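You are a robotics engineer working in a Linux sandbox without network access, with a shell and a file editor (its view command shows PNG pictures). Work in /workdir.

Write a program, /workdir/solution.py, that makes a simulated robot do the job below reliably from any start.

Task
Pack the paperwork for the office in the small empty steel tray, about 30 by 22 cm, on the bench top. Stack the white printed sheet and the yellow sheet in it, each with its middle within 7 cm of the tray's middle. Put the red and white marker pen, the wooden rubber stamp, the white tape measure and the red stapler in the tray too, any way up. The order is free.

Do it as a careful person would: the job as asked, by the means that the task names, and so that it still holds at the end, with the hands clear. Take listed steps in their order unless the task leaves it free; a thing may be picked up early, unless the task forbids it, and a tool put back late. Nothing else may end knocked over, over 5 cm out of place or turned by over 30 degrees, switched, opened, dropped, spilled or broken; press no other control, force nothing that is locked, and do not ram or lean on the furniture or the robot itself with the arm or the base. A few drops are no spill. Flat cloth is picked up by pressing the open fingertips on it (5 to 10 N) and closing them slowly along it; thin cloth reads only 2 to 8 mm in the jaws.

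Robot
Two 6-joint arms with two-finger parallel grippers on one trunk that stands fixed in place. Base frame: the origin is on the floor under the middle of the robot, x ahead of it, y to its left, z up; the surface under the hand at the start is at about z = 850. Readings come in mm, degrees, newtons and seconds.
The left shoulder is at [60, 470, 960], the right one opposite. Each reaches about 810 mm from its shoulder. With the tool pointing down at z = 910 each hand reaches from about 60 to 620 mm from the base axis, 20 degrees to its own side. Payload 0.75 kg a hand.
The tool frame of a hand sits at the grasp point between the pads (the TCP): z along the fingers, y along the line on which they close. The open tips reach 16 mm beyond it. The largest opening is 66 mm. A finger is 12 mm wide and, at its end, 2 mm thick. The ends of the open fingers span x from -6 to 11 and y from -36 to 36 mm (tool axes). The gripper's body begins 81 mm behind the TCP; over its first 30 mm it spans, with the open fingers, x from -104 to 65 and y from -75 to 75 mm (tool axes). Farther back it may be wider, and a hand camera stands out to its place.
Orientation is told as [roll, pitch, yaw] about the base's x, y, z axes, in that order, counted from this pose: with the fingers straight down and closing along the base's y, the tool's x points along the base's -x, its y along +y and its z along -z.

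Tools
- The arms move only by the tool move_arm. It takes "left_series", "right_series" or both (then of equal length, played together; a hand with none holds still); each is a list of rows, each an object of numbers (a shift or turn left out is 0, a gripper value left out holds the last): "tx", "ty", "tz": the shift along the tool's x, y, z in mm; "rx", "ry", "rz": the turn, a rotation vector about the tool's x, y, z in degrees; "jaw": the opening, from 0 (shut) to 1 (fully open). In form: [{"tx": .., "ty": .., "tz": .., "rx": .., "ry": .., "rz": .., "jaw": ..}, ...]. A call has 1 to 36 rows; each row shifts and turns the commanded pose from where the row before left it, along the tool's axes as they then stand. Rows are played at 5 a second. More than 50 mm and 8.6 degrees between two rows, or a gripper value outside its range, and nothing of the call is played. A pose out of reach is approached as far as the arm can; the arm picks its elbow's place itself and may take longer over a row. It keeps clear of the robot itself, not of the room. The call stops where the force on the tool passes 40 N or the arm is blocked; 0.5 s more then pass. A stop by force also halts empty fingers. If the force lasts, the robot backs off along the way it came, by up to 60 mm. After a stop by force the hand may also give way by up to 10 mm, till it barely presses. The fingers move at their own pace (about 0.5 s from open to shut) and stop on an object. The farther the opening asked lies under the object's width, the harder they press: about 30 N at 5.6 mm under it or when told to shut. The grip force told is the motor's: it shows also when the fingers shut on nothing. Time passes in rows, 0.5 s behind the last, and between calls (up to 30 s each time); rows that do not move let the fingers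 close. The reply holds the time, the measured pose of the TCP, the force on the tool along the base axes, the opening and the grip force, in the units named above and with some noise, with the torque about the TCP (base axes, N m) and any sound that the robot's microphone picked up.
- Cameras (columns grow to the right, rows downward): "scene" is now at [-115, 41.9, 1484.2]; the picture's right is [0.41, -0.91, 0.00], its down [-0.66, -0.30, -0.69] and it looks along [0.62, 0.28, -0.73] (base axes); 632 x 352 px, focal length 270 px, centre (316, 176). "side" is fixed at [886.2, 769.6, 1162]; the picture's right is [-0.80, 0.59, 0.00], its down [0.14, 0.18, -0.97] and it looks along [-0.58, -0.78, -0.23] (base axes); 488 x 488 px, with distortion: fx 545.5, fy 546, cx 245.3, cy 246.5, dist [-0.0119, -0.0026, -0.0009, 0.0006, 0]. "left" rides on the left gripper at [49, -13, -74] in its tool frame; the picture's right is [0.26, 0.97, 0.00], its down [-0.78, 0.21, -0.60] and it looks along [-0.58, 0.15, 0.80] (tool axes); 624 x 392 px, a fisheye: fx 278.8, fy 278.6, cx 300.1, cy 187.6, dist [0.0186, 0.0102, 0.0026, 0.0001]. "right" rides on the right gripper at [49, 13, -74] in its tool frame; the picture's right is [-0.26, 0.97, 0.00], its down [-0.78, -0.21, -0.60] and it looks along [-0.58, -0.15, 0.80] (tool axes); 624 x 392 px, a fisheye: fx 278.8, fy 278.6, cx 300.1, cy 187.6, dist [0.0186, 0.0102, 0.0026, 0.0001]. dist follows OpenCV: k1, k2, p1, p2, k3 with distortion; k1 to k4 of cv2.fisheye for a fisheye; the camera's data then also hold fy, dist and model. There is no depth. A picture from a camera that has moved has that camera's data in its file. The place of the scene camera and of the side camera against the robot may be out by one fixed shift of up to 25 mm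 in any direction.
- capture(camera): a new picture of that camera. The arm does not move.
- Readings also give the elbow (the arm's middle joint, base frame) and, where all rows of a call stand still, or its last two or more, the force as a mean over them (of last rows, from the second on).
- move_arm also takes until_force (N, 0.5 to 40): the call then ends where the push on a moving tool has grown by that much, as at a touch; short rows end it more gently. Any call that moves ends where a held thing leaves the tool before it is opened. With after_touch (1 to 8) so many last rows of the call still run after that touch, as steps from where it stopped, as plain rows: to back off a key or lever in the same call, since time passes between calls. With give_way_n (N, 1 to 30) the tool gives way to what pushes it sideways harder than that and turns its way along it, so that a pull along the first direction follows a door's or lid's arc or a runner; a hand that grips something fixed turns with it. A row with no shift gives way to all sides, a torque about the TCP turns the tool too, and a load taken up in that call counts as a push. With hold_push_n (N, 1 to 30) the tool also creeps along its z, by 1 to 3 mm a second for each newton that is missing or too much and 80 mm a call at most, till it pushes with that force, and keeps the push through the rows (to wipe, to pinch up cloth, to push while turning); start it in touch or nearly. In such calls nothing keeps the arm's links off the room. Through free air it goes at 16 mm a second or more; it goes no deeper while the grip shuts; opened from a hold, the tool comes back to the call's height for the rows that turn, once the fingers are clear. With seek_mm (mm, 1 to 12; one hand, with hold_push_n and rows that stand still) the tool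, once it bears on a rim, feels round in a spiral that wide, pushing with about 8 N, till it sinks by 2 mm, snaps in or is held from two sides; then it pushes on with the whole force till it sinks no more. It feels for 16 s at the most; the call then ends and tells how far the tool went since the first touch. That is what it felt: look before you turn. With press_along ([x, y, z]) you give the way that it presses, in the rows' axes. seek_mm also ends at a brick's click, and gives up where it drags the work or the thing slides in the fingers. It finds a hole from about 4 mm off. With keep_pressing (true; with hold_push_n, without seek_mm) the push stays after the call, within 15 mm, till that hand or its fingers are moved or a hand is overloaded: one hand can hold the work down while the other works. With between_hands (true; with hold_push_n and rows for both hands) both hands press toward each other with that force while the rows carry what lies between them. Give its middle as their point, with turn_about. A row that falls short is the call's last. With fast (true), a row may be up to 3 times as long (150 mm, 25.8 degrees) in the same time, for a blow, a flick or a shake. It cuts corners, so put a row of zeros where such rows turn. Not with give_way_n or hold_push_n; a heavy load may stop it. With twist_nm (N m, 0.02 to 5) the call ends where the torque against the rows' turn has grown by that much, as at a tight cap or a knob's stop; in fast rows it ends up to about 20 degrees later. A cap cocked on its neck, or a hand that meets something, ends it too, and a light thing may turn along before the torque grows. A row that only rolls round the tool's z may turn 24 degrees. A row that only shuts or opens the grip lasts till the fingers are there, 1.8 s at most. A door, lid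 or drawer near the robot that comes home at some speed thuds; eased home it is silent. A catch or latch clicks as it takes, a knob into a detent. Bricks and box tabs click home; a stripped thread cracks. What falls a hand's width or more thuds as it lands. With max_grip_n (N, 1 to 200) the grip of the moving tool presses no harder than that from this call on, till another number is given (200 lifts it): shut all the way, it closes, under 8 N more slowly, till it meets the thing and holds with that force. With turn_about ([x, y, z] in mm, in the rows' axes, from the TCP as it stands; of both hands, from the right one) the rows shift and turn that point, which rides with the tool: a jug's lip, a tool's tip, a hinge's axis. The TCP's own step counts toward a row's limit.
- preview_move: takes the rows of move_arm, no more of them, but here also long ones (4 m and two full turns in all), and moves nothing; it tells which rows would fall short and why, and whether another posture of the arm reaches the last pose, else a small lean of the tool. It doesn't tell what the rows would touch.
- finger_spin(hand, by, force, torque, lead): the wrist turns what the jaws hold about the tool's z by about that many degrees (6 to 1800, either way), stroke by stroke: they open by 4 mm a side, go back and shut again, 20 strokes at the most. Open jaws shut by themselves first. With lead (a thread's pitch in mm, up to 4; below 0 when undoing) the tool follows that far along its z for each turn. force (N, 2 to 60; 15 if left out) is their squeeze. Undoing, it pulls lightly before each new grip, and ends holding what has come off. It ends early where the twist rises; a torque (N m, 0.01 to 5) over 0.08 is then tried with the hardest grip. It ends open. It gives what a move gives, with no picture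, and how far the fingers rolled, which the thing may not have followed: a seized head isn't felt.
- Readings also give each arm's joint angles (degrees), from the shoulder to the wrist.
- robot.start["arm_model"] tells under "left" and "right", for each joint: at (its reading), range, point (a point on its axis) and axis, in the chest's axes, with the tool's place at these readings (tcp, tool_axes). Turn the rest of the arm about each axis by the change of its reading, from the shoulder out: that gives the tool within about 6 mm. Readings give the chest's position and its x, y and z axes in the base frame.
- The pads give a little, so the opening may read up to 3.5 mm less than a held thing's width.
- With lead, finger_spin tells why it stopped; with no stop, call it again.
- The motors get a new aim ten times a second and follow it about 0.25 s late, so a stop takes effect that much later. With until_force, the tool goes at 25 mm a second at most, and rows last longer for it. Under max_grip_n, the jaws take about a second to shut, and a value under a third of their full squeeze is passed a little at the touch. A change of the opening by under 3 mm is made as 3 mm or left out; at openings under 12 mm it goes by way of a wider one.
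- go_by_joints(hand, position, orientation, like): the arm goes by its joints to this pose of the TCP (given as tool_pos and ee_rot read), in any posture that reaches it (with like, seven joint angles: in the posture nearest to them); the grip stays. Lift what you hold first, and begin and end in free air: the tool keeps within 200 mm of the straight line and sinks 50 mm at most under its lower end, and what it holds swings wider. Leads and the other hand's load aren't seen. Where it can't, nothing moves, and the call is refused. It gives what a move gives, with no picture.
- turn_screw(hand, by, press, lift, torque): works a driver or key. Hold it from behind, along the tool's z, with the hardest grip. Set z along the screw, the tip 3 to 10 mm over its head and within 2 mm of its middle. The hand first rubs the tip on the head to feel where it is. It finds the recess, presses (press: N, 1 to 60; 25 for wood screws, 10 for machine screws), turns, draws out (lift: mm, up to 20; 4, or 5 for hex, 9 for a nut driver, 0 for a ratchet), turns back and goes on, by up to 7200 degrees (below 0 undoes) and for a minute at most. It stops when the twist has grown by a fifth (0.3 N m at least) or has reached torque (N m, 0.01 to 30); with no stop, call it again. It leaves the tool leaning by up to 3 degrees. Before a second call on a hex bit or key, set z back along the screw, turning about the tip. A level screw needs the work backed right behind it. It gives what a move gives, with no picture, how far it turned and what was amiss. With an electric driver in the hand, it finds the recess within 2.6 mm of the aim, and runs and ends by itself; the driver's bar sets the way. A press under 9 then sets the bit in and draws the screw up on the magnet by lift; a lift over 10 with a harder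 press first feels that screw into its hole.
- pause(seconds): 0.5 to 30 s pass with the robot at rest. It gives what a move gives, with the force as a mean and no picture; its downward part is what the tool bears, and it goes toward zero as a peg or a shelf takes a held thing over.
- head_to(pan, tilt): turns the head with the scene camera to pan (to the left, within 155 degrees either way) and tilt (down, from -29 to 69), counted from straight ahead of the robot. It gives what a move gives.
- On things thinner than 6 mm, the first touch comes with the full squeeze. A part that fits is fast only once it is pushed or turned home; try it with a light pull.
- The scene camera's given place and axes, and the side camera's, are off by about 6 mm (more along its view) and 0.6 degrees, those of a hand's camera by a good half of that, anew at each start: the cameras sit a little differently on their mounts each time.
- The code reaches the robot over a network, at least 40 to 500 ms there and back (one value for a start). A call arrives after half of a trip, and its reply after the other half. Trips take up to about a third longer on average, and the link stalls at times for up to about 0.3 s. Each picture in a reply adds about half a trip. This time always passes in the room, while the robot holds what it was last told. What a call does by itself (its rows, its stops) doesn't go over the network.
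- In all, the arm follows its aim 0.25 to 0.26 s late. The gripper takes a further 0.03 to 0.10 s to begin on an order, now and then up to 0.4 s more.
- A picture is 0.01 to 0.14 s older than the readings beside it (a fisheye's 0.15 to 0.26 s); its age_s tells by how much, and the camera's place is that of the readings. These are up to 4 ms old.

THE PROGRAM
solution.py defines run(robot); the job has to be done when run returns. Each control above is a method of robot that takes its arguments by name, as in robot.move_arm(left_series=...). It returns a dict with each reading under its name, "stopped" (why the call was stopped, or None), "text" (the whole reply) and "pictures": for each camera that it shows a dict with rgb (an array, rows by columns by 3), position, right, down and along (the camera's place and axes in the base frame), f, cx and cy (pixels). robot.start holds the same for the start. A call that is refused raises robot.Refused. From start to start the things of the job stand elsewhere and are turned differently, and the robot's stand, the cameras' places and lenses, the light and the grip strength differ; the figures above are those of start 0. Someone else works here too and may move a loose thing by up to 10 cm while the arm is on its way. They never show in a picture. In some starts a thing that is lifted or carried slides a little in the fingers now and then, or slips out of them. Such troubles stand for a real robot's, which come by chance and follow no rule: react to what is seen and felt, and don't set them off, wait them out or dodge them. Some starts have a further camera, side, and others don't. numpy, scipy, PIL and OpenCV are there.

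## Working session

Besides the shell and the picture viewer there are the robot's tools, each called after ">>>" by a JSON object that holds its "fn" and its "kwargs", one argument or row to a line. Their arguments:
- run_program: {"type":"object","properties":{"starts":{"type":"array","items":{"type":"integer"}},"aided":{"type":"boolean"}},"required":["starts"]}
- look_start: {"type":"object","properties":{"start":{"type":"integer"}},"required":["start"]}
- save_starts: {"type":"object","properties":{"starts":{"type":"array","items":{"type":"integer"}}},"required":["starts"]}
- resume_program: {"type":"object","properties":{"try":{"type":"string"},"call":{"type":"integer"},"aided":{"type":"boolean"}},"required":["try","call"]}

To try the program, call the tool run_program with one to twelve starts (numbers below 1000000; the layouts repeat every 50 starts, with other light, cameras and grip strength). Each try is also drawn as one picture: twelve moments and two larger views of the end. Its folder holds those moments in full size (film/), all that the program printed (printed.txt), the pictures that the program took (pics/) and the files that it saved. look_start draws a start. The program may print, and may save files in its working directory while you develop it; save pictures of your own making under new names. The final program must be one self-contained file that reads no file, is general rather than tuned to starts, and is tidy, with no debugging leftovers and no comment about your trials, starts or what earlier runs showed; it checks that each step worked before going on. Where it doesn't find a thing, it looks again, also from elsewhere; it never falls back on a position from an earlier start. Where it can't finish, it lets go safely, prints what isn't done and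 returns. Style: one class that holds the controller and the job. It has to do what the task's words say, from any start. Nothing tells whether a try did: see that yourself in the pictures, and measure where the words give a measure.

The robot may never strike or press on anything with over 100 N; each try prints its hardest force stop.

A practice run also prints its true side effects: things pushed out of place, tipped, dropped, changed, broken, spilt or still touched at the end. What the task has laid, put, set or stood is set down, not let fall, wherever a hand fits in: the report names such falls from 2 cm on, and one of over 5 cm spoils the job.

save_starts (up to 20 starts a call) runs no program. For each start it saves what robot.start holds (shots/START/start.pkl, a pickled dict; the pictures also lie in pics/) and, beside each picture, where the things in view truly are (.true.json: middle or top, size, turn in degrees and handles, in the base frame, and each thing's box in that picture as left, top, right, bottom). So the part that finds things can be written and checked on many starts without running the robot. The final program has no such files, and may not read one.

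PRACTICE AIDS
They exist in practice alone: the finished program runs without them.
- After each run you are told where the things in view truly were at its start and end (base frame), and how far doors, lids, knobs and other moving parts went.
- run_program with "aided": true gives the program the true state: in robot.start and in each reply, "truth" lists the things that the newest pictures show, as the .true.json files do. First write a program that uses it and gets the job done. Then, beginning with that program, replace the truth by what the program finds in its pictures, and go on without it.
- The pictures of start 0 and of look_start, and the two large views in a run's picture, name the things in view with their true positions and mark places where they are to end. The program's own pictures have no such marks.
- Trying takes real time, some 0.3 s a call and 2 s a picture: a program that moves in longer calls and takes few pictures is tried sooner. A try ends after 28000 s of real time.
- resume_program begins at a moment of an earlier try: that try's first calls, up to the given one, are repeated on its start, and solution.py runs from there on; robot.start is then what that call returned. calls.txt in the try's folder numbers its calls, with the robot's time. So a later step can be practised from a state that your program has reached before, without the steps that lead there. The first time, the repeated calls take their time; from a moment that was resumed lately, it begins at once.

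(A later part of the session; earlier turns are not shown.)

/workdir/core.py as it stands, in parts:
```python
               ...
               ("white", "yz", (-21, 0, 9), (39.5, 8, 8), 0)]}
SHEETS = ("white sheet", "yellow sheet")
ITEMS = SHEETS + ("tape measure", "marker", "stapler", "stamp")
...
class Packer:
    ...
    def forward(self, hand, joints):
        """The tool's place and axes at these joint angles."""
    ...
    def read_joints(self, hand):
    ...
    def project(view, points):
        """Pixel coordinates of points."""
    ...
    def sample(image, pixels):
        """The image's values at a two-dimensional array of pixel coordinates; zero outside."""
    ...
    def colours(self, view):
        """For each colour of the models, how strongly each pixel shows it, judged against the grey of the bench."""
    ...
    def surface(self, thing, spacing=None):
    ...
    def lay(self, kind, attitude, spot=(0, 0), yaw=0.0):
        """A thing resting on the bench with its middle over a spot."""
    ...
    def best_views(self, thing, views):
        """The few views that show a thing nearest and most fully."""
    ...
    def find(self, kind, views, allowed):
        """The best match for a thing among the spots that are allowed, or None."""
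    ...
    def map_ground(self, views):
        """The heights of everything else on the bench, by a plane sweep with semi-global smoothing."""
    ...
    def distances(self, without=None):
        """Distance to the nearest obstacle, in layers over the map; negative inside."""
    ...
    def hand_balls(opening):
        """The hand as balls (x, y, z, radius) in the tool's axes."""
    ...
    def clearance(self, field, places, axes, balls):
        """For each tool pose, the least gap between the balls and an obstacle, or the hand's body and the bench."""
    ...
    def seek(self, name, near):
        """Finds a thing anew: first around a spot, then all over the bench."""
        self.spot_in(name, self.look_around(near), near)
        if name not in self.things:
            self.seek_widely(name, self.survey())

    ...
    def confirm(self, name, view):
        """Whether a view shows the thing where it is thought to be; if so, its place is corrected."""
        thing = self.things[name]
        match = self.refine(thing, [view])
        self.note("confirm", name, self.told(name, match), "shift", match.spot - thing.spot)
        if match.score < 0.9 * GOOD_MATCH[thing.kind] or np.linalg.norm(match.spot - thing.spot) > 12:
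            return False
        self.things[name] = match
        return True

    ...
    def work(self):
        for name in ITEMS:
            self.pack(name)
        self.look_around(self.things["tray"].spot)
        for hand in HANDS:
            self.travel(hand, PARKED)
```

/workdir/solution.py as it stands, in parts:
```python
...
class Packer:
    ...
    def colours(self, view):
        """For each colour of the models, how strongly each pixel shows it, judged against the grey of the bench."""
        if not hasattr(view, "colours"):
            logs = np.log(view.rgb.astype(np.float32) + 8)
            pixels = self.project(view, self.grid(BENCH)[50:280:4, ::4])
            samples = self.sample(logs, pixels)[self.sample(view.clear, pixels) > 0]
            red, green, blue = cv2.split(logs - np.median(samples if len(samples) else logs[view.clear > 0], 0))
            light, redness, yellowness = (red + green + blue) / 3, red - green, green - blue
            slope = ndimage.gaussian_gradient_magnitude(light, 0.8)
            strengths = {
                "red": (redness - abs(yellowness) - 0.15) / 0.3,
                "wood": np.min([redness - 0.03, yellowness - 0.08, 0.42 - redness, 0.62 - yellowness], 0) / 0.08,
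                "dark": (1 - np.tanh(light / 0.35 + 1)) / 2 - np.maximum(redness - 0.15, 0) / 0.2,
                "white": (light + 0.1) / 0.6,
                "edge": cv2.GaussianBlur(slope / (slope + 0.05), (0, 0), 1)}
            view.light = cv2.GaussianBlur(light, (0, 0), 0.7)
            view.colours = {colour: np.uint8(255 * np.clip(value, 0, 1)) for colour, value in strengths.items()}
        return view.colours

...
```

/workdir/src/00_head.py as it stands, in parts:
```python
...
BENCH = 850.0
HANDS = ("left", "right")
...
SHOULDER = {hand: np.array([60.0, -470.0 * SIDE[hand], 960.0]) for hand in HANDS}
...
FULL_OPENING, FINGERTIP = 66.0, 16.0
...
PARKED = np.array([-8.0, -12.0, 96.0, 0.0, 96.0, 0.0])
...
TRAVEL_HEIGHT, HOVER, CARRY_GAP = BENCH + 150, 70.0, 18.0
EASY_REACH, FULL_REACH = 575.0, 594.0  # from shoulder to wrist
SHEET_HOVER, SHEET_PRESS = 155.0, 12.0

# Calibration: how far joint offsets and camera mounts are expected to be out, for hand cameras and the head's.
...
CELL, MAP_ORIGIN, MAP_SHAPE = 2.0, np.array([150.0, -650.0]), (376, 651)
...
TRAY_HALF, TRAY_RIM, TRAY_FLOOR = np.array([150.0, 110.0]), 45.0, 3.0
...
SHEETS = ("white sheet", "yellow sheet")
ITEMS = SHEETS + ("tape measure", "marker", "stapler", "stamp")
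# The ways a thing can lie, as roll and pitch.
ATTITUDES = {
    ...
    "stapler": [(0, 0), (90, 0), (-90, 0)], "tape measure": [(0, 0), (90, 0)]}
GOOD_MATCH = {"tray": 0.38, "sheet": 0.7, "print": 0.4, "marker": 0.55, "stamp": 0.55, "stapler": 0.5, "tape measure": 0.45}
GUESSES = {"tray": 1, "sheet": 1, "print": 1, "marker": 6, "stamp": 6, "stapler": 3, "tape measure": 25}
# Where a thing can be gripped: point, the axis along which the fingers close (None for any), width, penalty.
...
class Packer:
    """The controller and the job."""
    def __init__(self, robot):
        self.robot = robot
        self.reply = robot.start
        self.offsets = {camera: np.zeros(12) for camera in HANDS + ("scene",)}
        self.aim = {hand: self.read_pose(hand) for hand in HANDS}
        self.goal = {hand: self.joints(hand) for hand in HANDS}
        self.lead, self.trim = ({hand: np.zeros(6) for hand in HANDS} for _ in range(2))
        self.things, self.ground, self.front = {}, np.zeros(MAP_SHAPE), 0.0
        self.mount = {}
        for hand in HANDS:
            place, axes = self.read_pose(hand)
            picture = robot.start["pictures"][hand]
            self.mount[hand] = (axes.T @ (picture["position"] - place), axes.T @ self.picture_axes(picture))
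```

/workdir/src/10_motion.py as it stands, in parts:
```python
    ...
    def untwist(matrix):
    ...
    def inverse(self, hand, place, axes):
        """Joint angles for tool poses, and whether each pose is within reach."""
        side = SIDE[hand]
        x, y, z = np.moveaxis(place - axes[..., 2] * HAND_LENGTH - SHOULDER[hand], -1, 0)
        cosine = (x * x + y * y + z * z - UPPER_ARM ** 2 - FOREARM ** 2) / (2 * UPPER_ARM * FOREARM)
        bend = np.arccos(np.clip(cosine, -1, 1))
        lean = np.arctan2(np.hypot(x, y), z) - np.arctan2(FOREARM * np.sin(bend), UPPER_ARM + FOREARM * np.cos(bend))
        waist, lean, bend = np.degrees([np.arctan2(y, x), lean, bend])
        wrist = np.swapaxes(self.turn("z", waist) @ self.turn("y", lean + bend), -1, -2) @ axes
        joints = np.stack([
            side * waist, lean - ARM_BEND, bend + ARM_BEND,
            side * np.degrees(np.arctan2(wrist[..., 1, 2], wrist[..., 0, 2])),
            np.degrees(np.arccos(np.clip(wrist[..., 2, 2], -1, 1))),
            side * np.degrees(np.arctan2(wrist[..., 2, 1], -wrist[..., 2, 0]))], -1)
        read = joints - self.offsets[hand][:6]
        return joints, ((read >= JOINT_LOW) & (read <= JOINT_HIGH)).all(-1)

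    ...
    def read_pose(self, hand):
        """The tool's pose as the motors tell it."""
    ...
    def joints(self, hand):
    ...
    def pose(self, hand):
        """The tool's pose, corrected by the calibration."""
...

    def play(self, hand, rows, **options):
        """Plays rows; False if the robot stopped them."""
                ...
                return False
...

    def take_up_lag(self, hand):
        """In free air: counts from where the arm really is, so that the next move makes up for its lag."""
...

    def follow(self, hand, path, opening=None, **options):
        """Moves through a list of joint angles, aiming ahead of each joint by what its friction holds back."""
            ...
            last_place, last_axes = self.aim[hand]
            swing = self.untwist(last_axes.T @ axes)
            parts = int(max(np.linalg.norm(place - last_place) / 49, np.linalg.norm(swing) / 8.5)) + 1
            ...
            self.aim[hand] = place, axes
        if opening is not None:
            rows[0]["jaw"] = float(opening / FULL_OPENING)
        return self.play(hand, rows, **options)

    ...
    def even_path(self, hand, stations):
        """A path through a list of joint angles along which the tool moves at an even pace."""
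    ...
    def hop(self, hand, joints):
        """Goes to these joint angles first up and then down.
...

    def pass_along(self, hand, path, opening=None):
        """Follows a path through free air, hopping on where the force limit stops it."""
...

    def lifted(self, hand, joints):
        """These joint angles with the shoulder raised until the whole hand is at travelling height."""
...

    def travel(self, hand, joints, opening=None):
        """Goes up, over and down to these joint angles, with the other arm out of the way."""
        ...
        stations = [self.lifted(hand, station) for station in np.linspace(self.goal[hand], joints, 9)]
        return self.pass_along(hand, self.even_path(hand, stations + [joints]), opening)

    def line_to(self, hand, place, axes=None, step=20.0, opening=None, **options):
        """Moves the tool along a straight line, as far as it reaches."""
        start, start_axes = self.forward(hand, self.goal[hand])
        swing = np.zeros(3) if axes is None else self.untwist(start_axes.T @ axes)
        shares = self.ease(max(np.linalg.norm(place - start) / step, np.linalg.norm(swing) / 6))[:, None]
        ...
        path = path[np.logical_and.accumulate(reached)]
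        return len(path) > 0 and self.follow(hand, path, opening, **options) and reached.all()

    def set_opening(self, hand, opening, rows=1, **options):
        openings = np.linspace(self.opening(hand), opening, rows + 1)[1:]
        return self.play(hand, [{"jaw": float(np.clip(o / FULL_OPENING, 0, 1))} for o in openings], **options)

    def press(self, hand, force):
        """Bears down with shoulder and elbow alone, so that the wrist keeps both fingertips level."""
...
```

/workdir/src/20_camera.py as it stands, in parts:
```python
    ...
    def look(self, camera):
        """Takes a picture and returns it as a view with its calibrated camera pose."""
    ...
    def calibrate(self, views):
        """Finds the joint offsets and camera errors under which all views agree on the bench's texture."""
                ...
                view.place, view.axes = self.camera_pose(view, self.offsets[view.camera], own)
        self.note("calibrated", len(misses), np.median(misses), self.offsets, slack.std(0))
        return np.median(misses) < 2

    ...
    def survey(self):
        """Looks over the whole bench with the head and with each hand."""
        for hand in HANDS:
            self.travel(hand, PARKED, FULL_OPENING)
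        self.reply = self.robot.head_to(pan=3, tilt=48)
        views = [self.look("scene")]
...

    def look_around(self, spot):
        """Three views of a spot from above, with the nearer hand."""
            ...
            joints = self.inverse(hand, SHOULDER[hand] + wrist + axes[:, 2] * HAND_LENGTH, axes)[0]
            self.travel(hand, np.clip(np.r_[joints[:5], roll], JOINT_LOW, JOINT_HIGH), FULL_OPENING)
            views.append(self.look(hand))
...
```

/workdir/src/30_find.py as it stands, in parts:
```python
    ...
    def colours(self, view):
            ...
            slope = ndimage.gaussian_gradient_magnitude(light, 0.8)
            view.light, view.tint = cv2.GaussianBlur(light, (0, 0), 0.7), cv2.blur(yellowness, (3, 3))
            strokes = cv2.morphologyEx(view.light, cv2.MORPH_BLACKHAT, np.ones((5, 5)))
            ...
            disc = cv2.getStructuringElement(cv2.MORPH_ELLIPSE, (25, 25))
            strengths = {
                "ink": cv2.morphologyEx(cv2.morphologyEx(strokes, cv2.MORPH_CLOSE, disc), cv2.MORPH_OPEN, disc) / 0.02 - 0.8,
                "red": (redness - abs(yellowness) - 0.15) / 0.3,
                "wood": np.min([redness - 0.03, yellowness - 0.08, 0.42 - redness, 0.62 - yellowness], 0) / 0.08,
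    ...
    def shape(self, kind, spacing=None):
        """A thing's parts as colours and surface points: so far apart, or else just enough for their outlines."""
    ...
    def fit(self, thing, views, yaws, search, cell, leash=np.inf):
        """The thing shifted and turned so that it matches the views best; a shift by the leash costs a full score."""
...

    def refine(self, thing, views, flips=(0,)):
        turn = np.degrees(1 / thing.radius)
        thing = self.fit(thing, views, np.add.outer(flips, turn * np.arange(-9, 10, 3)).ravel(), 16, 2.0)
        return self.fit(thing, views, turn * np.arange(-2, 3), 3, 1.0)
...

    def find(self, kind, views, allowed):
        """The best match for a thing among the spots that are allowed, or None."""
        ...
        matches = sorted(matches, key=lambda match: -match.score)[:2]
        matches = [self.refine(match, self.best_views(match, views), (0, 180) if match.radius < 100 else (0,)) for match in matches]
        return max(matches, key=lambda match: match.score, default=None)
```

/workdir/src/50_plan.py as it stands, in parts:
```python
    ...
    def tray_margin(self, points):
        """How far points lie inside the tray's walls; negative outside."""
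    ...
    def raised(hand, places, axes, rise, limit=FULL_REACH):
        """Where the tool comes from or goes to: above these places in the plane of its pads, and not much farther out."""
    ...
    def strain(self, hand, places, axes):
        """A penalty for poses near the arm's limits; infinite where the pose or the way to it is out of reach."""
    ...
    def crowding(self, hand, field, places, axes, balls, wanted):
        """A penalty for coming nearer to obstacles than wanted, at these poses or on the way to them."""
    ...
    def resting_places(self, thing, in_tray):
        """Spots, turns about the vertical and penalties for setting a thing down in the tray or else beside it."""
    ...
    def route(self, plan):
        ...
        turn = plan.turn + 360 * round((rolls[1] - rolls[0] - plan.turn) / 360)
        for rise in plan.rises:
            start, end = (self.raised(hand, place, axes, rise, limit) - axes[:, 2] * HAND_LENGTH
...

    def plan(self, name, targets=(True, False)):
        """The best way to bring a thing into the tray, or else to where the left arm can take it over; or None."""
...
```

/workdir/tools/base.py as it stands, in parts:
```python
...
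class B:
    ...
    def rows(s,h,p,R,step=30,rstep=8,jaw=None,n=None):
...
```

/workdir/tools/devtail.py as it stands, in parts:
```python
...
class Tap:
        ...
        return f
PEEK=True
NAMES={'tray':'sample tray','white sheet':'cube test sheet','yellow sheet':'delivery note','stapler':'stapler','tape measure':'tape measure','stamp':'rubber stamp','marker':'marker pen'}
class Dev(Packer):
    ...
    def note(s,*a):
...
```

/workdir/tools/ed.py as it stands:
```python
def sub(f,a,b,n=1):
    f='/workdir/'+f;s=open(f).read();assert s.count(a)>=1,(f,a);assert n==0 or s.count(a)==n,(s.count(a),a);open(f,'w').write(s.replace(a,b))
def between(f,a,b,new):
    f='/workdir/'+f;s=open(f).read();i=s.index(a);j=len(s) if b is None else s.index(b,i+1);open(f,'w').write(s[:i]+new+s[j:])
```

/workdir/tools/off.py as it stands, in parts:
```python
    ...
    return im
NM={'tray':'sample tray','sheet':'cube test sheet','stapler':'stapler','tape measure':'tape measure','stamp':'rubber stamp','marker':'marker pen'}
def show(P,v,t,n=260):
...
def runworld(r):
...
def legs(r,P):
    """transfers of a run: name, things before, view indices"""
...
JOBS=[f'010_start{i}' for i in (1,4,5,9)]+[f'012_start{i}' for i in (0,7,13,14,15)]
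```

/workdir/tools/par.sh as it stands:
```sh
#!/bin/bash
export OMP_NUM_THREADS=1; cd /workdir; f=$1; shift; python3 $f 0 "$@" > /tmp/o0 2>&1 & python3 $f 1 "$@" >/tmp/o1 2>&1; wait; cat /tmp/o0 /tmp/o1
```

View /workdir/view/m.png

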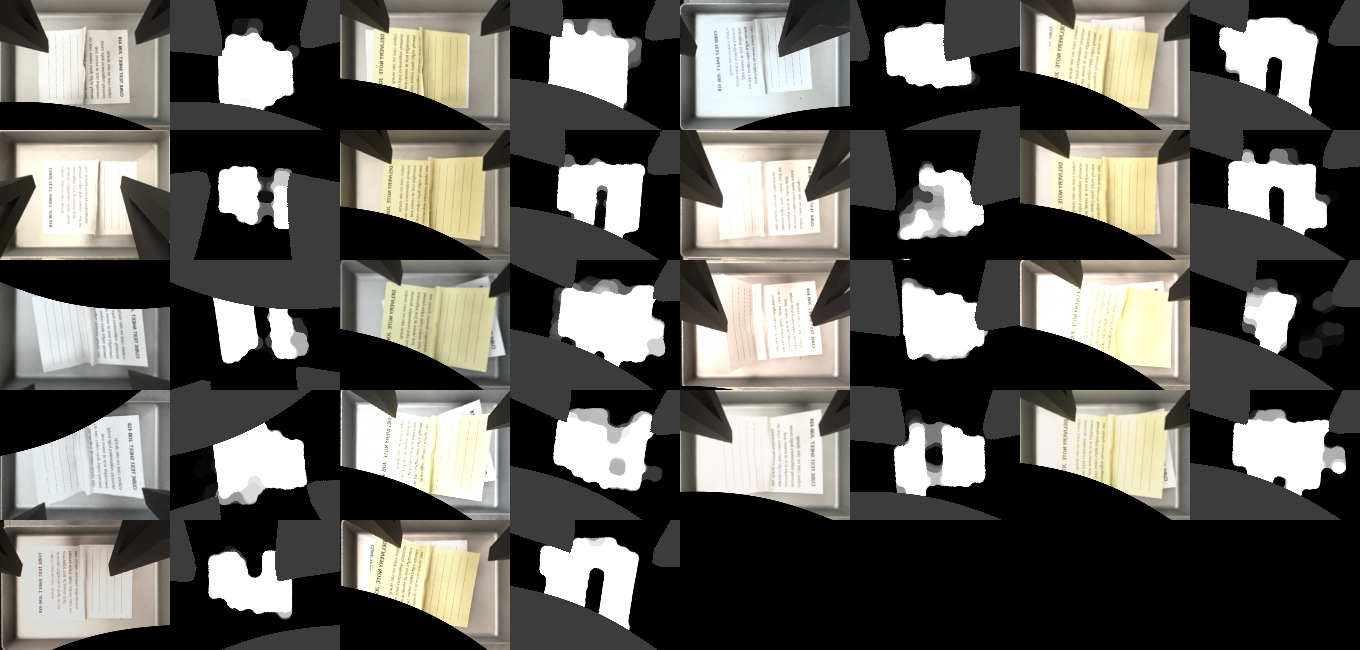

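```bash
cd /workdir && cat > /tmp/a.py <<'E'
import sys; sys.path.insert(0,'tools')
from off import *
def tint(P,t,views):
    vals=[]
    for v in P.best_views(t,views):
        P.colours(v);px=P.project(v,P.surface(t,4)[None]);vals+=list(P.sample(v.tint,px)[P.sample(v.clear,px)>0])
    return np.percentile(vals,[50,90]).round(2)
TN=dict(zip(SHEETS,('cube test sheet','delivery note')))
for r in JOBS:
    P,V=runworld(r);T=P.things['tray'];o=f'{r[9:]:>2}';o2='   '
    sh=np.subtract(V[28].truth['sample tray']['centre'][:2],T.spot)
    for g in legs(r,P):
        if g.name not in SHEETS or not g.after: continue
        t=P.things[g.name];v=V[g.after]
        m=P.find('print',[v],lambda s:np.linalg.norm(s-T.spot,axis=-1)<170)
        b=P.find('print',V[:29],lambda s:np.linalg.norm(s-t.spot,axis=-1)<170)
        o+=f' |{tint(P,P.lay("print",(0,0),t.spot,t.yaw),V[:29])} {tint(P,m,[v])} bench {b.score:.2f} {(b.spot-t.spot).round()} {(b.yaw-t.yaw+90)%180-90:.0f}'
        o2+=' |'
        for i in (g.grasp,g.over,g.after,-1):
            c=np.subtract(V[i].truth[TN[g.name]]['centre'][:2],sh)
            o2+=f" {(c-(P.forward(g.hand,V[i].joints+P.offsets[g.hand][:6])[0][:2] if i in(g.grasp,g.over) else T.spot)).round()}"
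    print(o.replace('. ',' ').replace('.]',']'));print(o2.replace('.',''))
E
python3 /tmp/a.py
```

```text
 1 |[-0.1 -0 ] [-0 -0] bench 0.61 [ 1 -3] 3 |[0.2 0.2] [0.2 0.2] bench 0.70 [  8 -10] 5
    | [ 5 -1] [4 3] [-4  3] [-46   6] | [-3 -2] [1 4] [-8  7] [-43   1]
 4 |[-0 -0] [-0  0] bench 0.35 [ 1 -3] 1 |[0  0.1] [0.1 0.2] bench 0.55 [ 18 -54] 82
    | [-6  1] [-1  7] [-12 -16] [11 15] | [ 0 -1] [2 2] [-4  4] [27 33]
 5 |[-0.1 -0 ] [-0.1 -0 ] bench 0.65 [ 2 -8] 2 |[0.1 0.2] [0.2 0.2] bench 0.60 [ 5 -9] 4
    | [  7 -11] [-6 -6] [9 6] [29 13] | [-3  1] [-3  4] [5 5] [7 9]
 9 |[-0.1 -0.1] [-0.1 -0 ] bench 0.53 [-1 -5] 1 |[0.1 0.1] [0.2 0.2] bench 0.66 [ 6 -7] 5
    | [  8 -15] [8 5] [5 5] [7 9] | [-6 -0] [-4  3] [-1  3] [2 1]
 0 |[-0 -0] [-0 -0] bench 0.62 [-1 -3] 1 |[0.2 0.2] [0.2 0.2] bench 0.68 [  6 -12] 6
    | [ 3 -3] [0 0] [7 2] [30  2] | [-6 -2] [0 3] [15  1] [15 -1]
 7 |[-0 -0] [-0  0] bench 0.49 [ 0 -8] 3 |[-0   0.1] [0  0.1] bench 0.37 [-10 -64] -75
    | [ -3 -12] [ 8 -0] [10 -8] [22 -7] | [2 7] [5 1] [25  1] [28  2]
13 |[-0  0] [-0 -0] bench 0.43 [ 4 -7] -6 |[-0  0] [0.1 0.1] bench 0.44 [ 15 -62] -83
    | [ 1 -1] [-4 -2] [-1 -3] [12 -2] | [-2 -0] [0 2] [6 3] [9 7]
14 |[-0.1 -0 ] [-0 -0] bench 0.49 [-32 -63] -89 |[0.1 0.1] [0.1 0.2] bench 0.51 [ 11 -53] -67
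    | [ 3 -2] [0 1] [ 1 -3] [19  0] | [-4 -2] [1 0] [ 4 -2] [ 6 -1]
15 |[-0.1 -0.1] [-0.1 -0 ] bench 0.56 [ 1 -5] 2 |[0.1 0.1] [0.1 0.2] bench 0.58 [ 6 -7] 1
    | [-7 -0] [-2  4] [-8 -8] [-25 -12] | [-1  1] [-2  5] [-5  1] [-9 -1]
```

```bash
cd /workdir && cp -r src /tmp/src_012 && cat > src/55_track.py <<'E'
    # ------------------------------------------------------------------ keeping track of things

    @staticmethod
    def apart(first, second):
        return np.linalg.norm(first.spot - second.spot)

    def packed(self, name):
        if name not in self.things or "tray" not in self.things:
            return False
        if name in SHEETS:
            return self.apart(self.things[name], self.things["tray"]) < SHEET_LEEWAY
        return self.tray_margin(self.surface(self.things[name])).min() > -6

    def spot_in(self, name, views, near=(0, 0), reach=np.inf):
        """Looks for a thing in these views, within reach of a spot; notes a good match and returns the best."""
        def allowed(spots):
            return (np.linalg.norm(spots - near, axis=-1) < reach) & (spots[..., 0] > 200) & (spots[..., 0] < 860)

        def on_bare_bench(spots):
            taken = [self.things[other].spot for other in ("tray",) + SHEETS if other in self.things]
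            return np.all([allowed(spots)] + [np.linalg.norm(spots - spot, axis=-1) > 150 for spot in taken], 0)

        self.things.pop(name, None)
        match = self.find("sheet", views, on_bare_bench) if name in SHEETS else self.find(name, views, allowed)
        if self.good(match):
            self.things[name] = match
        elif name in SHEETS and "tray" in self.things:
            # Paper hardly stands out from the steel, but its print does.
            ink = self.find("print", views, lambda spots: allowed(spots) & (self.tray_margin(spots) > -60))
            if self.good(ink) and SHEETS[int(self.tint(ink, views) > YELLOW_TINT)] == name:
                self.things[name] = self.lay("sheet", ink.attitude, ink.spot, ink.yaw)
        return match

    def seek_widely(self, name, views):
        """Looks for a thing all over the bench, and takes a closer look at a doubtful match."""
        match = self.spot_in(name, views)
        if match and name not in self.things:
            self.spot_in(name, self.look_around(match.spot), match.spot, NEARBY)

    def seek(self, name, near):
        """Finds a thing anew: first around a spot, then all over the bench."""
        self.spot_in(name, self.look_around(near), near, NEARBY)
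        if name not in self.things:
            self.seek_widely(name, self.survey())

    def confirm(self, name, view):
        """Whether a view shows the thing where it is thought to be; if so, its place is corrected."""
        thing = self.things[name]
        close = self.fit(thing, [view], np.degrees(np.arange(-6, 7, 2) / thing.radius), 16, 1.5, leash=50)
        loose = self.fit(thing, [view], [0], 70, 2.0, leash=500)
        if not self.good(close, 0.8) or self.apart(close, thing) > 12 or self.apart(loose, thing) > 28:
            return False
        self.things[name] = close
        return True

    def off_centre(self, thing, view):
        """By how much a gripped thing with red parts lies along its length from where it should."""
        shifts, errors = np.arange(-60, 61, 10), []
        for shift in shifts:
            drawing = np.zeros_like(view.clear)
            for colour, points in self.shape(thing.kind, 10):
                if colour == "red":
                    pixels = self.project(view, thing.place + (points + (shift, 0, 0)) @ thing.axes.T)
                    cv2.fillConvexPoly(drawing, cv2.convexHull(np.int32(pixels)), 1)
            errors.append(500 + np.count_nonzero((drawing != (self.colours(view)["red"] > 100)) * view.clear))
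        return abs(shifts[np.argmin(errors * (1 + (shifts / 50) ** 2))])

    def tray_moved(self, view):
        """Whether the tray has been moved; if so, notes the new place of it and of what it holds."""
        old = self.things["tray"]
        in_place = self.confirm("tray", view)
        self.things["tray"] = old
        if in_place:
            return False
        new = self.find("tray", [view, self.look("scene")], lambda spots: self.tray_margin(spots) > -20)
        if not self.good(new, 0.8) or self.apart(new, old) < 15:
            return False
        for name in filter(self.packed, ITEMS):
            thing = self.things[name]
            self.things[name] = self.lay(thing.kind, thing.attitude, thing.spot + new.spot - old.spot, thing.yaw)
        self.things["tray"] = new
        return True

    def take_stock(self):
        """Surveys the bench, calibrates, finds the tray and what is not in it yet, and maps all else."""
        views = self.survey()
        if not self.calibrate(views):
            return
        wanted = [name for name in ITEMS if not self.packed(name)]
        self.things = {name: self.things[name] for name in ITEMS if name not in wanted}
        for name in ["tray"] + wanted:
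            self.seek_widely(name, views)
        found = [self.things[name] for name in wanted if name in self.things]
        sheets = [thing for thing in found if thing.kind == "sheet"]
        if len(sheets) == len(SHEETS):
            self.things.update(zip(SHEETS, sorted(sheets, key=lambda sheet: self.tint(sheet, views))))
        if found and "tray" in self.things:
            self.front = min(self.front, *(self.surface(thing)[:, 0].min() for thing in found))
            self.ground = self.map_ground(views)

E
cat > src/60_job.py <<'E'
    # ------------------------------------------------------------------ handling

    def approach(self, name, plan, sure):
        """Goes over a thing and corrects the grasp by a picture; False if that belies a place that is not sure."""
        hand, thing = plan.hand, self.things[name]
        above = self.raised(hand, plan.place, plan.axes, plan.hover)
        if not self.travel(hand, self.inverse(hand, above, plan.axes)[0]):
            return False
        if not self.confirm(name, self.look(hand)):
            return sure
        seen = self.things[name]
        spin = self.turn("z", seen.yaw - thing.yaw)
        plan.place, plan.axes = seen.place + spin @ (plan.place - thing.place), spin @ plan.axes
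        return True

    def lower_to(self, hand, place, axes, leeway):
        """Comes down to a pose in stages, making up for the arm's lag; False if held up by more than the leeway."""
        for rise, step in ((22, 14), (0, 7)):
            self.take_up_lag(hand)
            for _ in range(2):
                if self.line_to(hand, self.raised(hand, place, axes, rise), axes, step):
                    break
            if self.pose(hand)[0][2] > place[2] + rise + leeway:
                return False
        return True

    def rub(self, hand, opening):
        """Presses the fingertips on a sheet and slowly moves them together or apart."""
        for _ in range(3):
            self.press(hand, SHEET_PRESS)
            if self.set_opening(hand, opening, rows=10):
                break
        self.press(hand, -SHEET_PRESS)

    def holds(self, plan):
        least, most = (0.5, 8) if plan.flat else (0.6 * plan.width, plan.width + 15)
        return least < self.opening(plan.hand) < most

    def take(self, name, plan):
        """Comes down on a thing and pinches or grips it; returns whether it is held as planned."""
        hand = plan.hand
        self.set_opening(hand, plan.opening)
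        if not self.lower_to(hand, plan.place, plan.axes, 12):
            return False
        if plan.flat:
            self.rub(hand, 0)
            return self.holds(plan)
        self.set_opening(hand, plan.width - 4, rows=5)
        self.set_opening(hand, 0)
        return self.holds(plan) and self.off_centre(self.things[name], self.look(hand)) < 30

    def haul(self, plan):
        """Slides the held thing a little toward the shoulder, by the freest way."""
        inward = (SHOULDER[plan.hand] - plan.place) * (1, 1, 0)
        angles = np.arange(-45, 46, 15)
        steps = 22 * self.turn("z", angles) @ inward / np.linalg.norm(inward) / np.cos(np.radians(angles))[:, None]
        gaps = [self.clearance(plan.field, plan.place + n * steps, plan.axes[None], plan.balls) for n in (1, 2)]
        self.line_to(plan.hand, plan.place, plan.axes, 7)
        plan.place = plan.place + steps[np.argmax(np.min(gaps, 0, initial=30) - abs(angles) / 8)]
        self.line_to(plan.hand, plan.place, plan.axes, 4)

    def lift(self, plan):
        """Lifts the held thing to the start of its route; if it is too far out for the shoulder, draws it nearer."""
        hand = plan.hand
        for _ in range(7):
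            shoulder = self.joints(hand)[1]
            self.line_to(hand, *self.forward(hand, plan.route[0]), 14)
            if not self.holds(plan):
                break
            if self.joints(hand)[1] < plan.route[0][1] + 2.5:
                self.take_up_lag(hand)
                return True
            if self.joints(hand)[1] > shoulder - 1.5:
                self.haul(plan)
                route = self.route(plan)
                plan.route = plan.route if route is None else route
        return False

    def turn_back(self, plan):
        passed = abs(plan.route - self.goal[plan.hand]).sum(1).argmin()
        self.pass_along(plan.hand, self.even_path(plan.hand, plan.route[passed::-1]))

    def deliver(self, name, plan):
        """Carries the held thing along its route and lowers it, to another spot if the tray has been moved."""
        hand = plan.hand
        for _ in range(3):
            if not (self.lift(plan) and self.pass_along(hand, plan.route[1:]) and self.holds(plan)):
                break
            if not (plan.in_tray and self.tray_moved(self.look(hand))):
                return self.lower_to(hand, plan.end_place, plan.end_axes, 25) and self.holds(plan)
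            self.turn_back(plan)
            amended = self.plan_for(name, [plan])
            if amended is None:
                break
            vars(plan).update(vars(amended))
        return False

    def let_go(self, plan):
        """Opens the fingers, smoothing out a sheet with them, and withdraws upward."""
        hand = plan.hand
        if plan.flat and self.holds(plan):
            self.rub(hand, SHEET_SPREAD)
        else:
            self.set_opening(hand, max(plan.width, self.opening(hand)) + 18, rows=3)
        place, axes = self.pose(hand)
        self.line_to(hand, self.raised(hand, place, axes, plan.hover), axes, 14)
        self.set_opening(hand, FULL_OPENING)

    def check_delivery(self, name, plan):
        """Looks where a thing that has been set down really lies; if it is hidden, it counts as where it was let go."""
        thing, view = self.things[name], self.look(plan.hand)
        self.things[name] = laid = self.lay(thing.kind, thing.attitude, plan.end_spot, plan.end_yaw)
        if plan.in_tray:
            self.tray_moved(view)
        if plan.flat:
            self.spot_in(name, [view], laid.spot, 130)
        if not (self.packed(name) if plan.flat else self.confirm(name, view)):
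            self.spot_in(name, [view] + self.look_around(laid.spot), laid.spot, 130)
        self.things.setdefault(name, laid)

    def transfer(self, name, plan):
        """Takes a thing and sets it down as planned, or else where it was; then finds out where it is."""
        hand = plan.hand
        taken = self.take(name, plan)
        delivered = taken and self.deliver(name, plan)
        if taken and not delivered and self.holds(plan):
            self.turn_back(plan)
            self.lower_to(hand, plan.place, plan.axes, np.inf)
        spot = self.pose(hand)[0][:2]
        self.let_go(plan)
        if delivered:
            self.check_delivery(name, plan)
        else:
            self.seek(name, spot)

    # ------------------------------------------------------------------ the job

    def pack(self, name):
        """Brings one thing into the tray, trying other grasps where one fails."""
        tried, sure = [], False
        for _ in range(ATTEMPTS):
            if not {name, "tray"} <= set(self.things) or self.packed(name):
                return
            thing, plan = self.things[name], self.plan(name, tried)
            if plan is None:
                return
            if self.approach(name, plan, sure):
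                tried.append((plan.hand, plan.place, plan.axes))
                self.transfer(name, plan)
            else:
                self.seek(name, thing.spot)
            sure = name in self.things and self.apart(self.things[name], thing) < 15

    def do_job(self):
        self.take_stock()
        for group in (SHEETS, SOLIDS):
            for name in group:
                self.pack(name)
            if not all(map(self.packed, group)):
                self.take_stock()
                for name in group:
                    self.pack(name)
        for hand in HANDS:
            self.travel(hand, PARKED)
        left_out = [name for name in ITEMS if not self.packed(name)]
        print("Not in the tray: " + ", ".join(left_out) if left_out else "Everything is in the tray.")
E
cat > src/90_run.py <<'E'


def run(robot):
    Packer(robot).do_job()
E
python3 - <<'E'
import sys; sys.path.insert(0,'tools')
from ed import *
f='src/50_plan.py'
between(f,'    def plan(self, name',None,'''    def plan_for(self, name, grasps):
        """The best way to bring a thing by one of these grasps into the tray, or else nearer to it; or None."""
        thing, field = self.things[name], self.distances(without=name)
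        resting = {in_tray: self.resting_places(thing, in_tray) for in_tray in (True, False)}
        best, bound = None, 60
        for grasp, in_tray in product(sorted(grasps, key=lambda grasp: grasp.cost), resting):
            hand, (spots, turns, costs) = grasp.hand, resting[in_tray]
            spins, foot = self.turn("z", turns), np.r_[thing.spot, BENCH]
            places = np.insert(spots, 2, BENCH + TRAY_FLOOR * in_tray, axis=1) + spins @ (grasp.place - foot)
            axes = spins @ grasp.axes
            roll = self.inverse(hand, places, axes)[0][:, 5] - self.inverse(hand, grasp.place, grasp.axes)[0][5]
            costs = costs + grasp.cost + self.strain(hand, places, axes) + abs(roll) / 150
            keep = np.flatnonzero(costs < bound)
            load = np.insert((self.surface(thing, 22) - grasp.place) @ grasp.axes, 3, 0, axis=1)
            balls = np.r_[self.hand_balls(grasp.width + 18), load]
            costs[keep] += self.crowding(hand, field, places[keep], axes[keep], balls, 20)
            for n in keep[np.argsort(costs[keep])[:12]]:
                if costs[n] >= bound:
                    break
                plan = SimpleNamespace(**dict(
                    vars(grasp), end_place=places[n], end_axes=axes[n], end_spot=spots[n], end_yaw=thing.yaw + turns[n],
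                    turn=turns[n], in_tray=in_tray, field=field, balls=balls, flat=name in SHEETS,
                    hover=SHEET_HOVER if name in SHEETS else HOVER))
                plan.route = self.route(plan)
                if plan.route is not None:
                    best, bound = plan, costs[n]
        return best

    def plan(self, name, tried):
        """The best plan for a thing among all grasps, with those like the ones tried counting as worse."""
        fields = self.distances(), self.distances(without=name)
        grasps = [grasp for hand in HANDS for grasp in self.grasps(hand, self.things[name], *fields)]
        for grasp, (hand, place, axes) in product(grasps, tried):
            if grasp.hand == hand and np.linalg.norm(grasp.place - place) < 20:
                grasp.cost += max(1.5 - np.linalg.norm(self.untwist(axes.T @ grasp.axes)) / 20, 0)
        return self.plan_for(name, grasps)

''')
sub(f,'for rise in plan.rises:','for rise in [SHEET_HOVER] if plan.flat else [30, 48, 66, 84, 102, 130]:')
f='src/30_find.py'
sub(f,'''    def find(self, kind, views, allowed):''','''    def tint(self, thing, views):
        """How yellow the yellowest parts of a thing are."""
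        values = [0.0]
        for view in self.best_views(thing, views):
            pixels = self.project(view, self.surface(thing, 10)[None])
            values += list(self.sample(self.colours(view)["yellow"], pixels)[self.sample(view.clear, pixels) > 0])
        return np.percentile(values, 90) / 255

    @staticmethod
    def good(match, share=1.0):
        return match is not None and match.score > share * GOOD_MATCH[match.kind]

    def find(self, kind, views, allowed):''')
sub(f,'''view.light, view.tint = cv2.GaussianBlur(light, (0, 0), 0.7), cv2.blur(yellowness, (3, 3))''','''view.light = cv2.GaussianBlur(light, (0, 0), 0.7)''')
sub(f,'''            strengths = {
                "ink": cv2.morphologyEx(cv2.morphologyEx(strokes, cv2.MORPH_CLOSE, disc), cv2.MORPH_OPEN, disc) / 0.02 - 0.8,
''','''            blocks = cv2.morphologyEx(cv2.morphologyEx(strokes, cv2.MORPH_CLOSE, disc), cv2.MORPH_OPEN, disc)
            strengths = {
                "ink": blocks / 0.02 - 0.8,
                "yellow": cv2.blur(yellowness, (3, 3)) / 0.25,
''')
sub(f,'''        matches = [self.refine(match, self.best_views(match, views), (0, 180) if match.radius < 100 else (0,)) for match in matches]
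''','''        matches = [self.refine(match, self.best_views(match, views)) for match in matches]
''')
sub(f,'''    def refine(self, thing, views, flips=(0,)):
        turn = np.degrees(1 / thing.radius)
''','''    def refine(self, thing, views):
        turn, flips = np.degrees(1 / thing.radius), (0, 180) if thing.radius < 100 else (0,)
''')
f='src/00_head.py'
sub(f,'''ITEMS = SHEETS + ("tape measure", "marker", "stapler", "stamp")
''','''SOLIDS = ("tape measure", "marker", "stapler", "stamp")
ITEMS = SHEETS + SOLIDS
''')
sub(f,'''SHEET_HOVER, SHEET_PRESS = 155.0, 12.0
''','''SHEET_HOVER, SHEET_SPREAD, SHEET_LEEWAY = 155.0, 60.0, 55.0
SHEET_PRESS = 12.0  # N
ATTEMPTS, NEARBY = 8, 170.0
''')
sub(f,'''GUESSES = {''','''YELLOW_TINT = 0.2
GUESSES = {''')
sub(f,'"print": 0.4,','"print": 0.3,')
sub(f,'np.zeros(MAP_SHAPE), 0.0','np.zeros(MAP_SHAPE), np.inf')
f='src/10_motion.py'
between(f,'    def play(self','    def take_up_lag','''    def play(self, hand, rows):
        """Plays rows; False if the robot refused or stopped them."""
        for first in range(0, len(rows), 36):
            try:
                self.reply = self.robot.move_arm(**{hand + "_series": rows[first:first + 36]})
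            except self.robot.Refused:
                self.reply = dict(self.reply, stopped="refused")
            if self.reply["stopped"]:
                self.aim[hand], self.goal[hand] = self.read_pose(hand), self.joints(hand)
                self.lead[hand] = np.zeros(6)
                return False
        return True

''')
sub(f,'def follow(self, hand, path, opening=None, **options):','def follow(self, hand, path):')
sub(f,'''        if opening is not None:
            rows[0]["jaw"] = float(opening / FULL_OPENING)
        return self.play(hand, rows, **options)''','''        return self.play(hand, rows)''')
between(f,'    def pass_along(self','    def lifted','''    def pass_along(self, hand, path):
        """Follows a path through free air, hopping on after a stop unless the arm is blocked or its load is gone."""
        moving, opening = True, self.opening(hand)
        for _ in range(6):
            if moving and self.follow(hand, path):
                return True
            if "blocked" in self.reply["stopped"] or self.opening(hand) < opening / 2:
                break
            if moving:
                path = path[min(abs(path - self.goal[hand]).sum(1).argmin() + 3, len(path) - 1):]
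            moving = self.hop(hand, path[0])
        return False

''')
sub(f,'def travel(self, hand, joints, opening=None):','def travel(self, hand, joints):')
sub(f,'self.even_path(hand, stations + [joints]), opening)','self.even_path(hand, stations + [joints]))')
sub(f,'def line_to(self, hand, place, axes=None, step=20.0, opening=None, **options):','def line_to(self, hand, place, axes, step):')
sub(f,'swing = np.zeros(3) if axes is None else self.untwist','swing = self.untwist')
sub(f,'self.follow(hand, path, opening, **options) and','self.follow(hand, path) and')
sub(f,'rows=1, **options):','rows=1):')
sub(f,'for o in openings], **options)','for o in openings])')
f='src/20_camera.py'
sub(f,'''        self.note("calibrated", len(misses), np.median(misses), self.offsets, slack.std(0))
''','')
sub(f,'''            self.travel(hand, PARKED, FULL_OPENING)
''','''            self.travel(hand, PARKED)
            self.set_opening(hand, FULL_OPENING)
''')
sub(f,'JOINT_HIGH), FULL_OPENING)','JOINT_HIGH))')
E
grep -n "opening" src/10_motion.py src/20_camera.py | head -20; grep -h calibrated runs/01[02]*/log.txt | cut -c1-50
```

```text
src/10_motion.py:68:    def opening(self, hand):
src/10_motion.py:140:        moving, opening = True, self.opening(hand)
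src/10_motion.py:144:            if "blocked" in self.reply["stopped"] or self.opening(hand) < opening / 2:
src/10_motion.py:178:    def set_opening(self, hand, opening, rows=1):
src/10_motion.py:179:        openings = np.linspace(self.opening(hand), opening, rows + 1)[1:]
src/10_motion.py:180:        return self.play(hand, [{"jaw": float(np.clip(o / FULL_OPENING, 0, 1))} for o in openings])
src/20_camera.py:55:    def clear_pixels(self, view, opening):
src/20_camera.py:62:            finger = np.r_[FINGER, FINGER[-4:] - (0, 0, 35)] + (0, opening / 2, 0)
src/20_camera.py:159:            self.set_opening(hand, FULL_OPENING)
[61 85s v28] calibrated 3353 0.46 {'left': array([
[61 95s v28] calibrated 3027 0.43 {'left': array([
[61 108s v28] calibrated 3413 0.38 {'left': array(
[61 113s v28] calibrated 3269 0.38 {'left': array(
[61 84s v28] calibrated 3238 0.43 {'left': array([
[61 84s v28] calibrated 3361 0.46 {'left': array([
[61 92s v28] calibrated 3150 0.42 {'left': array([
[61 106s v28] calibrated 2751 0.51 {'left': array(
[61 101s v28] calibrated 2749 0.44 {'left': array(
[61 85s v28] calibrated 3268 0.39 {'left': array([
[61 110s v28] calibrated 3249 0.41 {'left': array(
[61 89s v28] calibrated 3146 0.4 {'left': array([ 
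[61 87s v28] calibrated 3421 0.38 {'left': array([
[61 85s v28] calibrated 3180 0.41 {'left': array([
[61 92s v28] calibrated 3332 0.4 {'left': array([ 
[61 86s v28] calibrated 2767 0.43 {'left': array([
```

```bash
cd /workdir && python3 - <<'E'
import sys; sys.path.insert(0,'tools')
from ed import *
f='src/10_motion.py'
sub(f,'''    def set_opening(self, hand, opening, rows=1):
        openings = np.linspace(self.opening(hand), opening, rows + 1)[1:]
''','''    def set_opening(self, hand, opening, step=FULL_OPENING):
        """Moves the fingers, by no less than the step in each row."""
        rows = max(int(abs(opening - self.opening(hand)) / step), 1)
        openings = np.linspace(self.opening(hand), opening, rows + 1)[1:]
''')
f='src/60_job.py'
sub(f,'opening, rows=10)','opening, step=3.4)')
sub(f,'plan.width - 4, rows=5)','plan.width - 4, step=6)')
sub(f,'+ 18, rows=3)','+ 18, step=5.5)')
for m in ('approach','take','deliver','check_delivery','transfer'):
    sub(f,f'def {m}(self, name, plan',f'def {m}(self, plan');sub(f,f'self.{m}(name, plan',f'self.{m}(plan')
sub(f,'''        hand, thing = plan.hand, self.things[name]
''','''        hand, thing = plan.hand, self.things[plan.name]
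''')
sub(f,'''self.confirm(name, self.look(hand)):
            return sure
        seen = self.things[name]''','''self.confirm(plan.name, self.look(hand)):
            return sure
        seen = self.things[plan.name]''')
sub(f,'self.off_centre(self.things[name]','self.off_centre(self.things[plan.name]')
sub(f,'self.plan_for(name, [plan])','self.plan_for(plan.name, [plan])')
sub(f,'''        thing, view = self.things[name], self.look(plan.hand)
''','''        name, thing, view = plan.name, self.things[plan.name], self.look(plan.hand)
''')
sub(f,'''        self.line_to(plan.hand, plan.place, plan.axes, 7)
        plan.place = plan.place + steps[np.argmax(np.min(gaps, 0, initial=30) - abs(angles) / 8)]
''','''        step = steps[np.argmax(np.min(gaps, 0, initial=30) - abs(angles) / 8)]
        self.line_to(plan.hand, plan.place, plan.axes, 7)
        plan.place = plan.place + step
        self.note_shift(plan.name, step[:2])
''')
f='src/55_track.py'
sub(f,'''        for name in filter(self.packed, ITEMS):
            thing = self.things[name]
            self.things[name] = self.lay(thing.kind, thing.attitude, thing.spot + new.spot - old.spot, thing.yaw)
''','''        for name in filter(self.packed, ITEMS):
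            self.note_shift(name, new.spot - old.spot)
''')
sub(f,'''    def packed(self, name):''','''    def note_shift(self, name, shift):
        thing = self.things[name]
        self.things[name] = self.lay(thing.kind, thing.attitude, thing.spot + shift, thing.yaw)

    def packed(self, name):''')
f='src/50_plan.py'
sub(f,'''field=field, balls=balls, flat=name in SHEETS,''','''field=field, balls=balls, name=name, flat=name in SHEETS,''')
between('tools/devtail.py','PEEK=True',None,'''PEEK=False
NAMES={'tray':'sample tray','white sheet':'cube test sheet','yellow sheet':'delivery note','stapler':'stapler','tape measure':'tape measure','stamp':'rubber stamp','marker':'marker pen'}
class Dev(Packer):
    def __init__(s,robot):
        s.all=[];s.history=[];s.moves=[];super().__init__(Tap(robot));s.truth=s.robot.truth
    def note(s,*a):
        with open('log.txt','a') as f: print(f"[{s.robot.n} {s.reply['t']:.0f}s v{len(s.all)-1}]",*[round(float(x),2) if isinstance(x,(float,np.floating)) else x for x in a],file=f)
    def look(s,c):
        for u in s.all[:-36]+s.all[29:-6]:
            if not getattr(s,'stock',0): vars(u).pop('colours',None);vars(u).pop('light',None)
        v=super().look(c);v.truth=dict(s.truth);v.reply={k:x for k,x in s.reply.items() if k not in('pictures','truth','text')};v.index=len(s.all);s.all.append(v);return v
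    def state(s,h,tag=''):
        p,R=s.pose(h);g,G=s.forward(h,s.goal[h])
        s.note(tag,h,'at',p.round(1),'err',(p-g).round(1),s.untwist(R@G.T).round(1),'dq',s.joints(h)-s.goal[h],'F',s.reply[h+'_contact_force'],'w',s.opening(h),s.reply[h+'_grip_force'])
    def told(s,name,m):
        if m is None: return None
        o=f'{m.spot.round(0)} yaw {m.yaw:.0f} att {m.attitude[0]} score {m.score:.2f}'
        t=s.truth.get(NAMES[name])
        if t: o+=f" | truth d {(m.spot-t['centre'][:2]).round(0)} z {t['centre'][2]} yaw {t.get('yaw')} tilt {t.get('tilt')}"+(f" open {t['lies_open']} top {t['top_z']}" if 'lies_open' in t else '')
        return o
    def calibrate(s,views):
        r=super().calibrate(views);s.note('calibrated' if r else 'CALIBRATION False',s.offsets);return r
    def take_stock(s):
        s.stock=1;super().take_stock();s.stock=0;s.snapshot()
        for u in s.all: vars(u).pop('colours',None);vars(u).pop('light',None)
    def spot_in(s,name,*a):
        m=super().spot_in(name,*a);s.note('spot',name,name in s.things,s.told(name,s.things.get(name,m)));return m
    def tint(s,t,v):
        r=super().tint(t,v);s.note('tint',t.kind,t.score,r);return r
    def confirm(s,name,v):
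        t=s.things[name];r=super().confirm(name,v)
        if not r or name!='tray': s.note('confirm' if name!='tray' else 'check',name,r,s.told(name,s.fits[-2]),'shift',s.fits[-2].spot-t.spot,s.fits[-1].spot-t.spot)
        return r
    def fit(s,*a,**k):
        m=super().fit(*a,**k);s.fits=getattr(s,'fits',[])[-1:]+[m];return m
    def off_centre(s,t,v):
        r=super().off_centre(t,v)
        if r>10: s.note('off centre',r,r<30)
        return r
    def tray_moved(s,v):
        r=super().tray_moved(v)
        if r: s.note('TRAY MOVED',s.told('tray',s.things['tray']))
        return r
    def plan(s,name,*a):
        s.history.append((s.robot.n,dict(s.things)));t=time.process_time();p=super().plan(name,*a)
        if p: s.note('PLAN',name,p.hand,p.lean,p.cost,p.in_tray,p.end_spot.round(),round(p.turn),f'{time.process_time()-t:.0f}s')
        else: s.note('NOPLAN',name)
        return p
    def lower_to(s,h,*a):
        r=super().lower_to(h,*a);s.state(h,f'down {r}');return r
    def take(s,p):
        r=super().take(p);s.state(p.hand,f'held {r}');return r
    def haul(s,p):
        super().haul(p);s.state(p.hand,'hauled')
    def lift(s,p):
        s.robot.busy=NAMES[p.name];r=super().lift(p);s.state(p.hand,f'lifted {r}');return r
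    def deliver(s,p):
        r=super().deliver(p)
        if not r: s.state(p.hand,'delivered False')
        return r
    def let_go(s,p):
        super().let_go(p);s.robot.busy=None
    def play(s,h,rows):
        cmd=s.inverse(h,*s.aim[h])[0];q0=s.read_joints(h);ok=super().play(h,rows)
        s.moves.append((s.robot.n,h,len(rows),cmd,q0,s.read_joints(h),s.reply[h+'_contact_force'],ok,s.robot.busy));return ok
    def snapshot(s):
        s.world=dict(things=dict(s.things),front=s.front,ground=s.ground,offsets=dict(s.offsets))
    def dump(s):
        keep=('camera','rgb','focal','centre','fisheye','given','joints','place','axes','truth','reply','index')
        pickle.dump(dict(views=[{k:getattr(v,k) for k in keep} for v in s.all],offsets=s.offsets,mount=s.mount,history=s.history+[(s.robot.n,s.things)],moves=s.moves,world=getattr(s,'world',None)),open('data.pkl','wb'))
def run(robot):
    d=Dev(robot)
    try: experiment(d)
    finally: d.dump()
''')
E
cat > tools/job.py <<'E'
def experiment(d):
    d.do_job()
E
cat > tools/build.sh <<'E'
#!/bin/bash
# build.sh [experiment.py]   (no argument: final build)
cd /workdir
cat src/[0-8]*.py > core.py
if [ -z "$1" ]; then cat src/*.py > solution.py; else cat core.py tools/devtail.py $1 > solution.py; fi
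python3 -c "import ast;ast.parse(open('solution.py').read())"
awk 'length>120{print FILENAME":"FNR" too long"}' src/*.py
E
tools/build.sh tools/job.py; python3 -m pyflakes core.py 2>&1 | head
cat > /tmp/a.py <<'E'
import sys; sys.path.insert(0,'tools')
from off import *
cv2.setNumThreads(1)
for r in JOBS[int(sys.argv[1])::2]:
    P,V=runworld(r);T=P.things['tray'];o=f'{r[9:]:>2}'
    P.things['x']=P.things['white sheet']
    m=P.find('sheet',V[:29],lambda s:np.all([(s[...,0]>200)&(s[...,0]<860)]+[np.linalg.norm(s-P.things[n].spot,axis=-1)>150 for n in ('tray',)+SHEETS],0))
    o+=f' false sheet {m.score:.2f} {m.spot}'
    for g in legs(r,P):
        P.things=dict(g.things)
        if g.name in SHEETS and g.after:
            o+=f' |tint {P.tint(P.things[g.name],V[:29]):.2f}'
            for n in SHEETS:
                P.things=dict(g.things);m=P.spot_in(n,[V[g.after]],T.spot,130);o+=f' {n[0]}{int(P.packed(n))}'
                if P.packed(n): o+=f' {P.tint(P.things[n],[V[g.after]]):.2f}'
        P.things=dict(g.things)
        if not P.confirm(g.name,V[g.hover]): o+=f' NOCONF {g.name}'
        for i in (g.over,g.after):
            P.things=dict(g.things)
            if i and not P.confirm('tray',V[i]): o+=f' tray?{g.name[:5]}{"o" if i==g.over else "a"}'
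        if g.grasp and g.name not in SHEETS: o+=f' oc{P.off_centre(g.things[g.name],V[g.grasp])}'
    print(o)
E
tools/par.sh /tmp/a.py
```

```text
src/00_head.py:77 too long
src/20_camera.py:176 too long
src/40_map.py:53 too long
src/40_map.py:66 too long
src/50_plan.py:10 too long
src/50_plan.py:28 too long
src/50_plan.py:37 too long
python3.13: No module named pyflakes
 1 false sheet 0.20 [ 260. -600.] |tint 0.00 w1 0.00 y0 |tint 0.80 w0 y1 0.98 oc10 oc0 oc0 oc0
 5 false sheet 0.22 [ 827. -397.] |tint 0.00 w1 0.00 y0 |tint 0.69 w0 y1 0.87 oc0 oc0 tray?tape o oc0 oc0
 0 false sheet 0.14 [ 775. -220.] |tint 0.00 w1 0.00 y0 |tint 0.83 w0 y1 0.95 oc0 oc10 oc0 oc0
13 false sheet 0.23 [ 279. -547.] |tint 0.00 w1 0.00 y0 |tint 0.15 w0 y1 0.59 oc0 oc10 oc10 oc0
15 false sheet 0.12 [ 301. -581.] |tint 0.00 w1 0.00 y0 |tint 0.58 w0 y1 0.88 tray?tape o oc0 oc0 oc20 oc0
 4 false sheet 0.12 [ 290. -555.] |tint 0.00 w1 0.02 y0 |tint 0.46 w0 y1 0.94 oc0 oc0 oc0 tray?stampa oc0
 9 false sheet 0.24 [ 797. -445.] |tint 0.00 w1 0.00 y0 |tint 0.57 w0 y1 0.90 oc0 oc10 oc0 oc0
 7 false sheet 0.22 [ 788. -411.] |tint 0.00 w1 0.07 y0 |tint 0.38 w0 y1 0.54 tray?yelloo oc0 oc0 oc0 oc0
14 false sheet 0.03 [ 731. -565.] |tint 0.00 w1 0.00 y0 |tint 0.50 w0 y1 0.74 oc0 tray?markea oc0 oc0
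```

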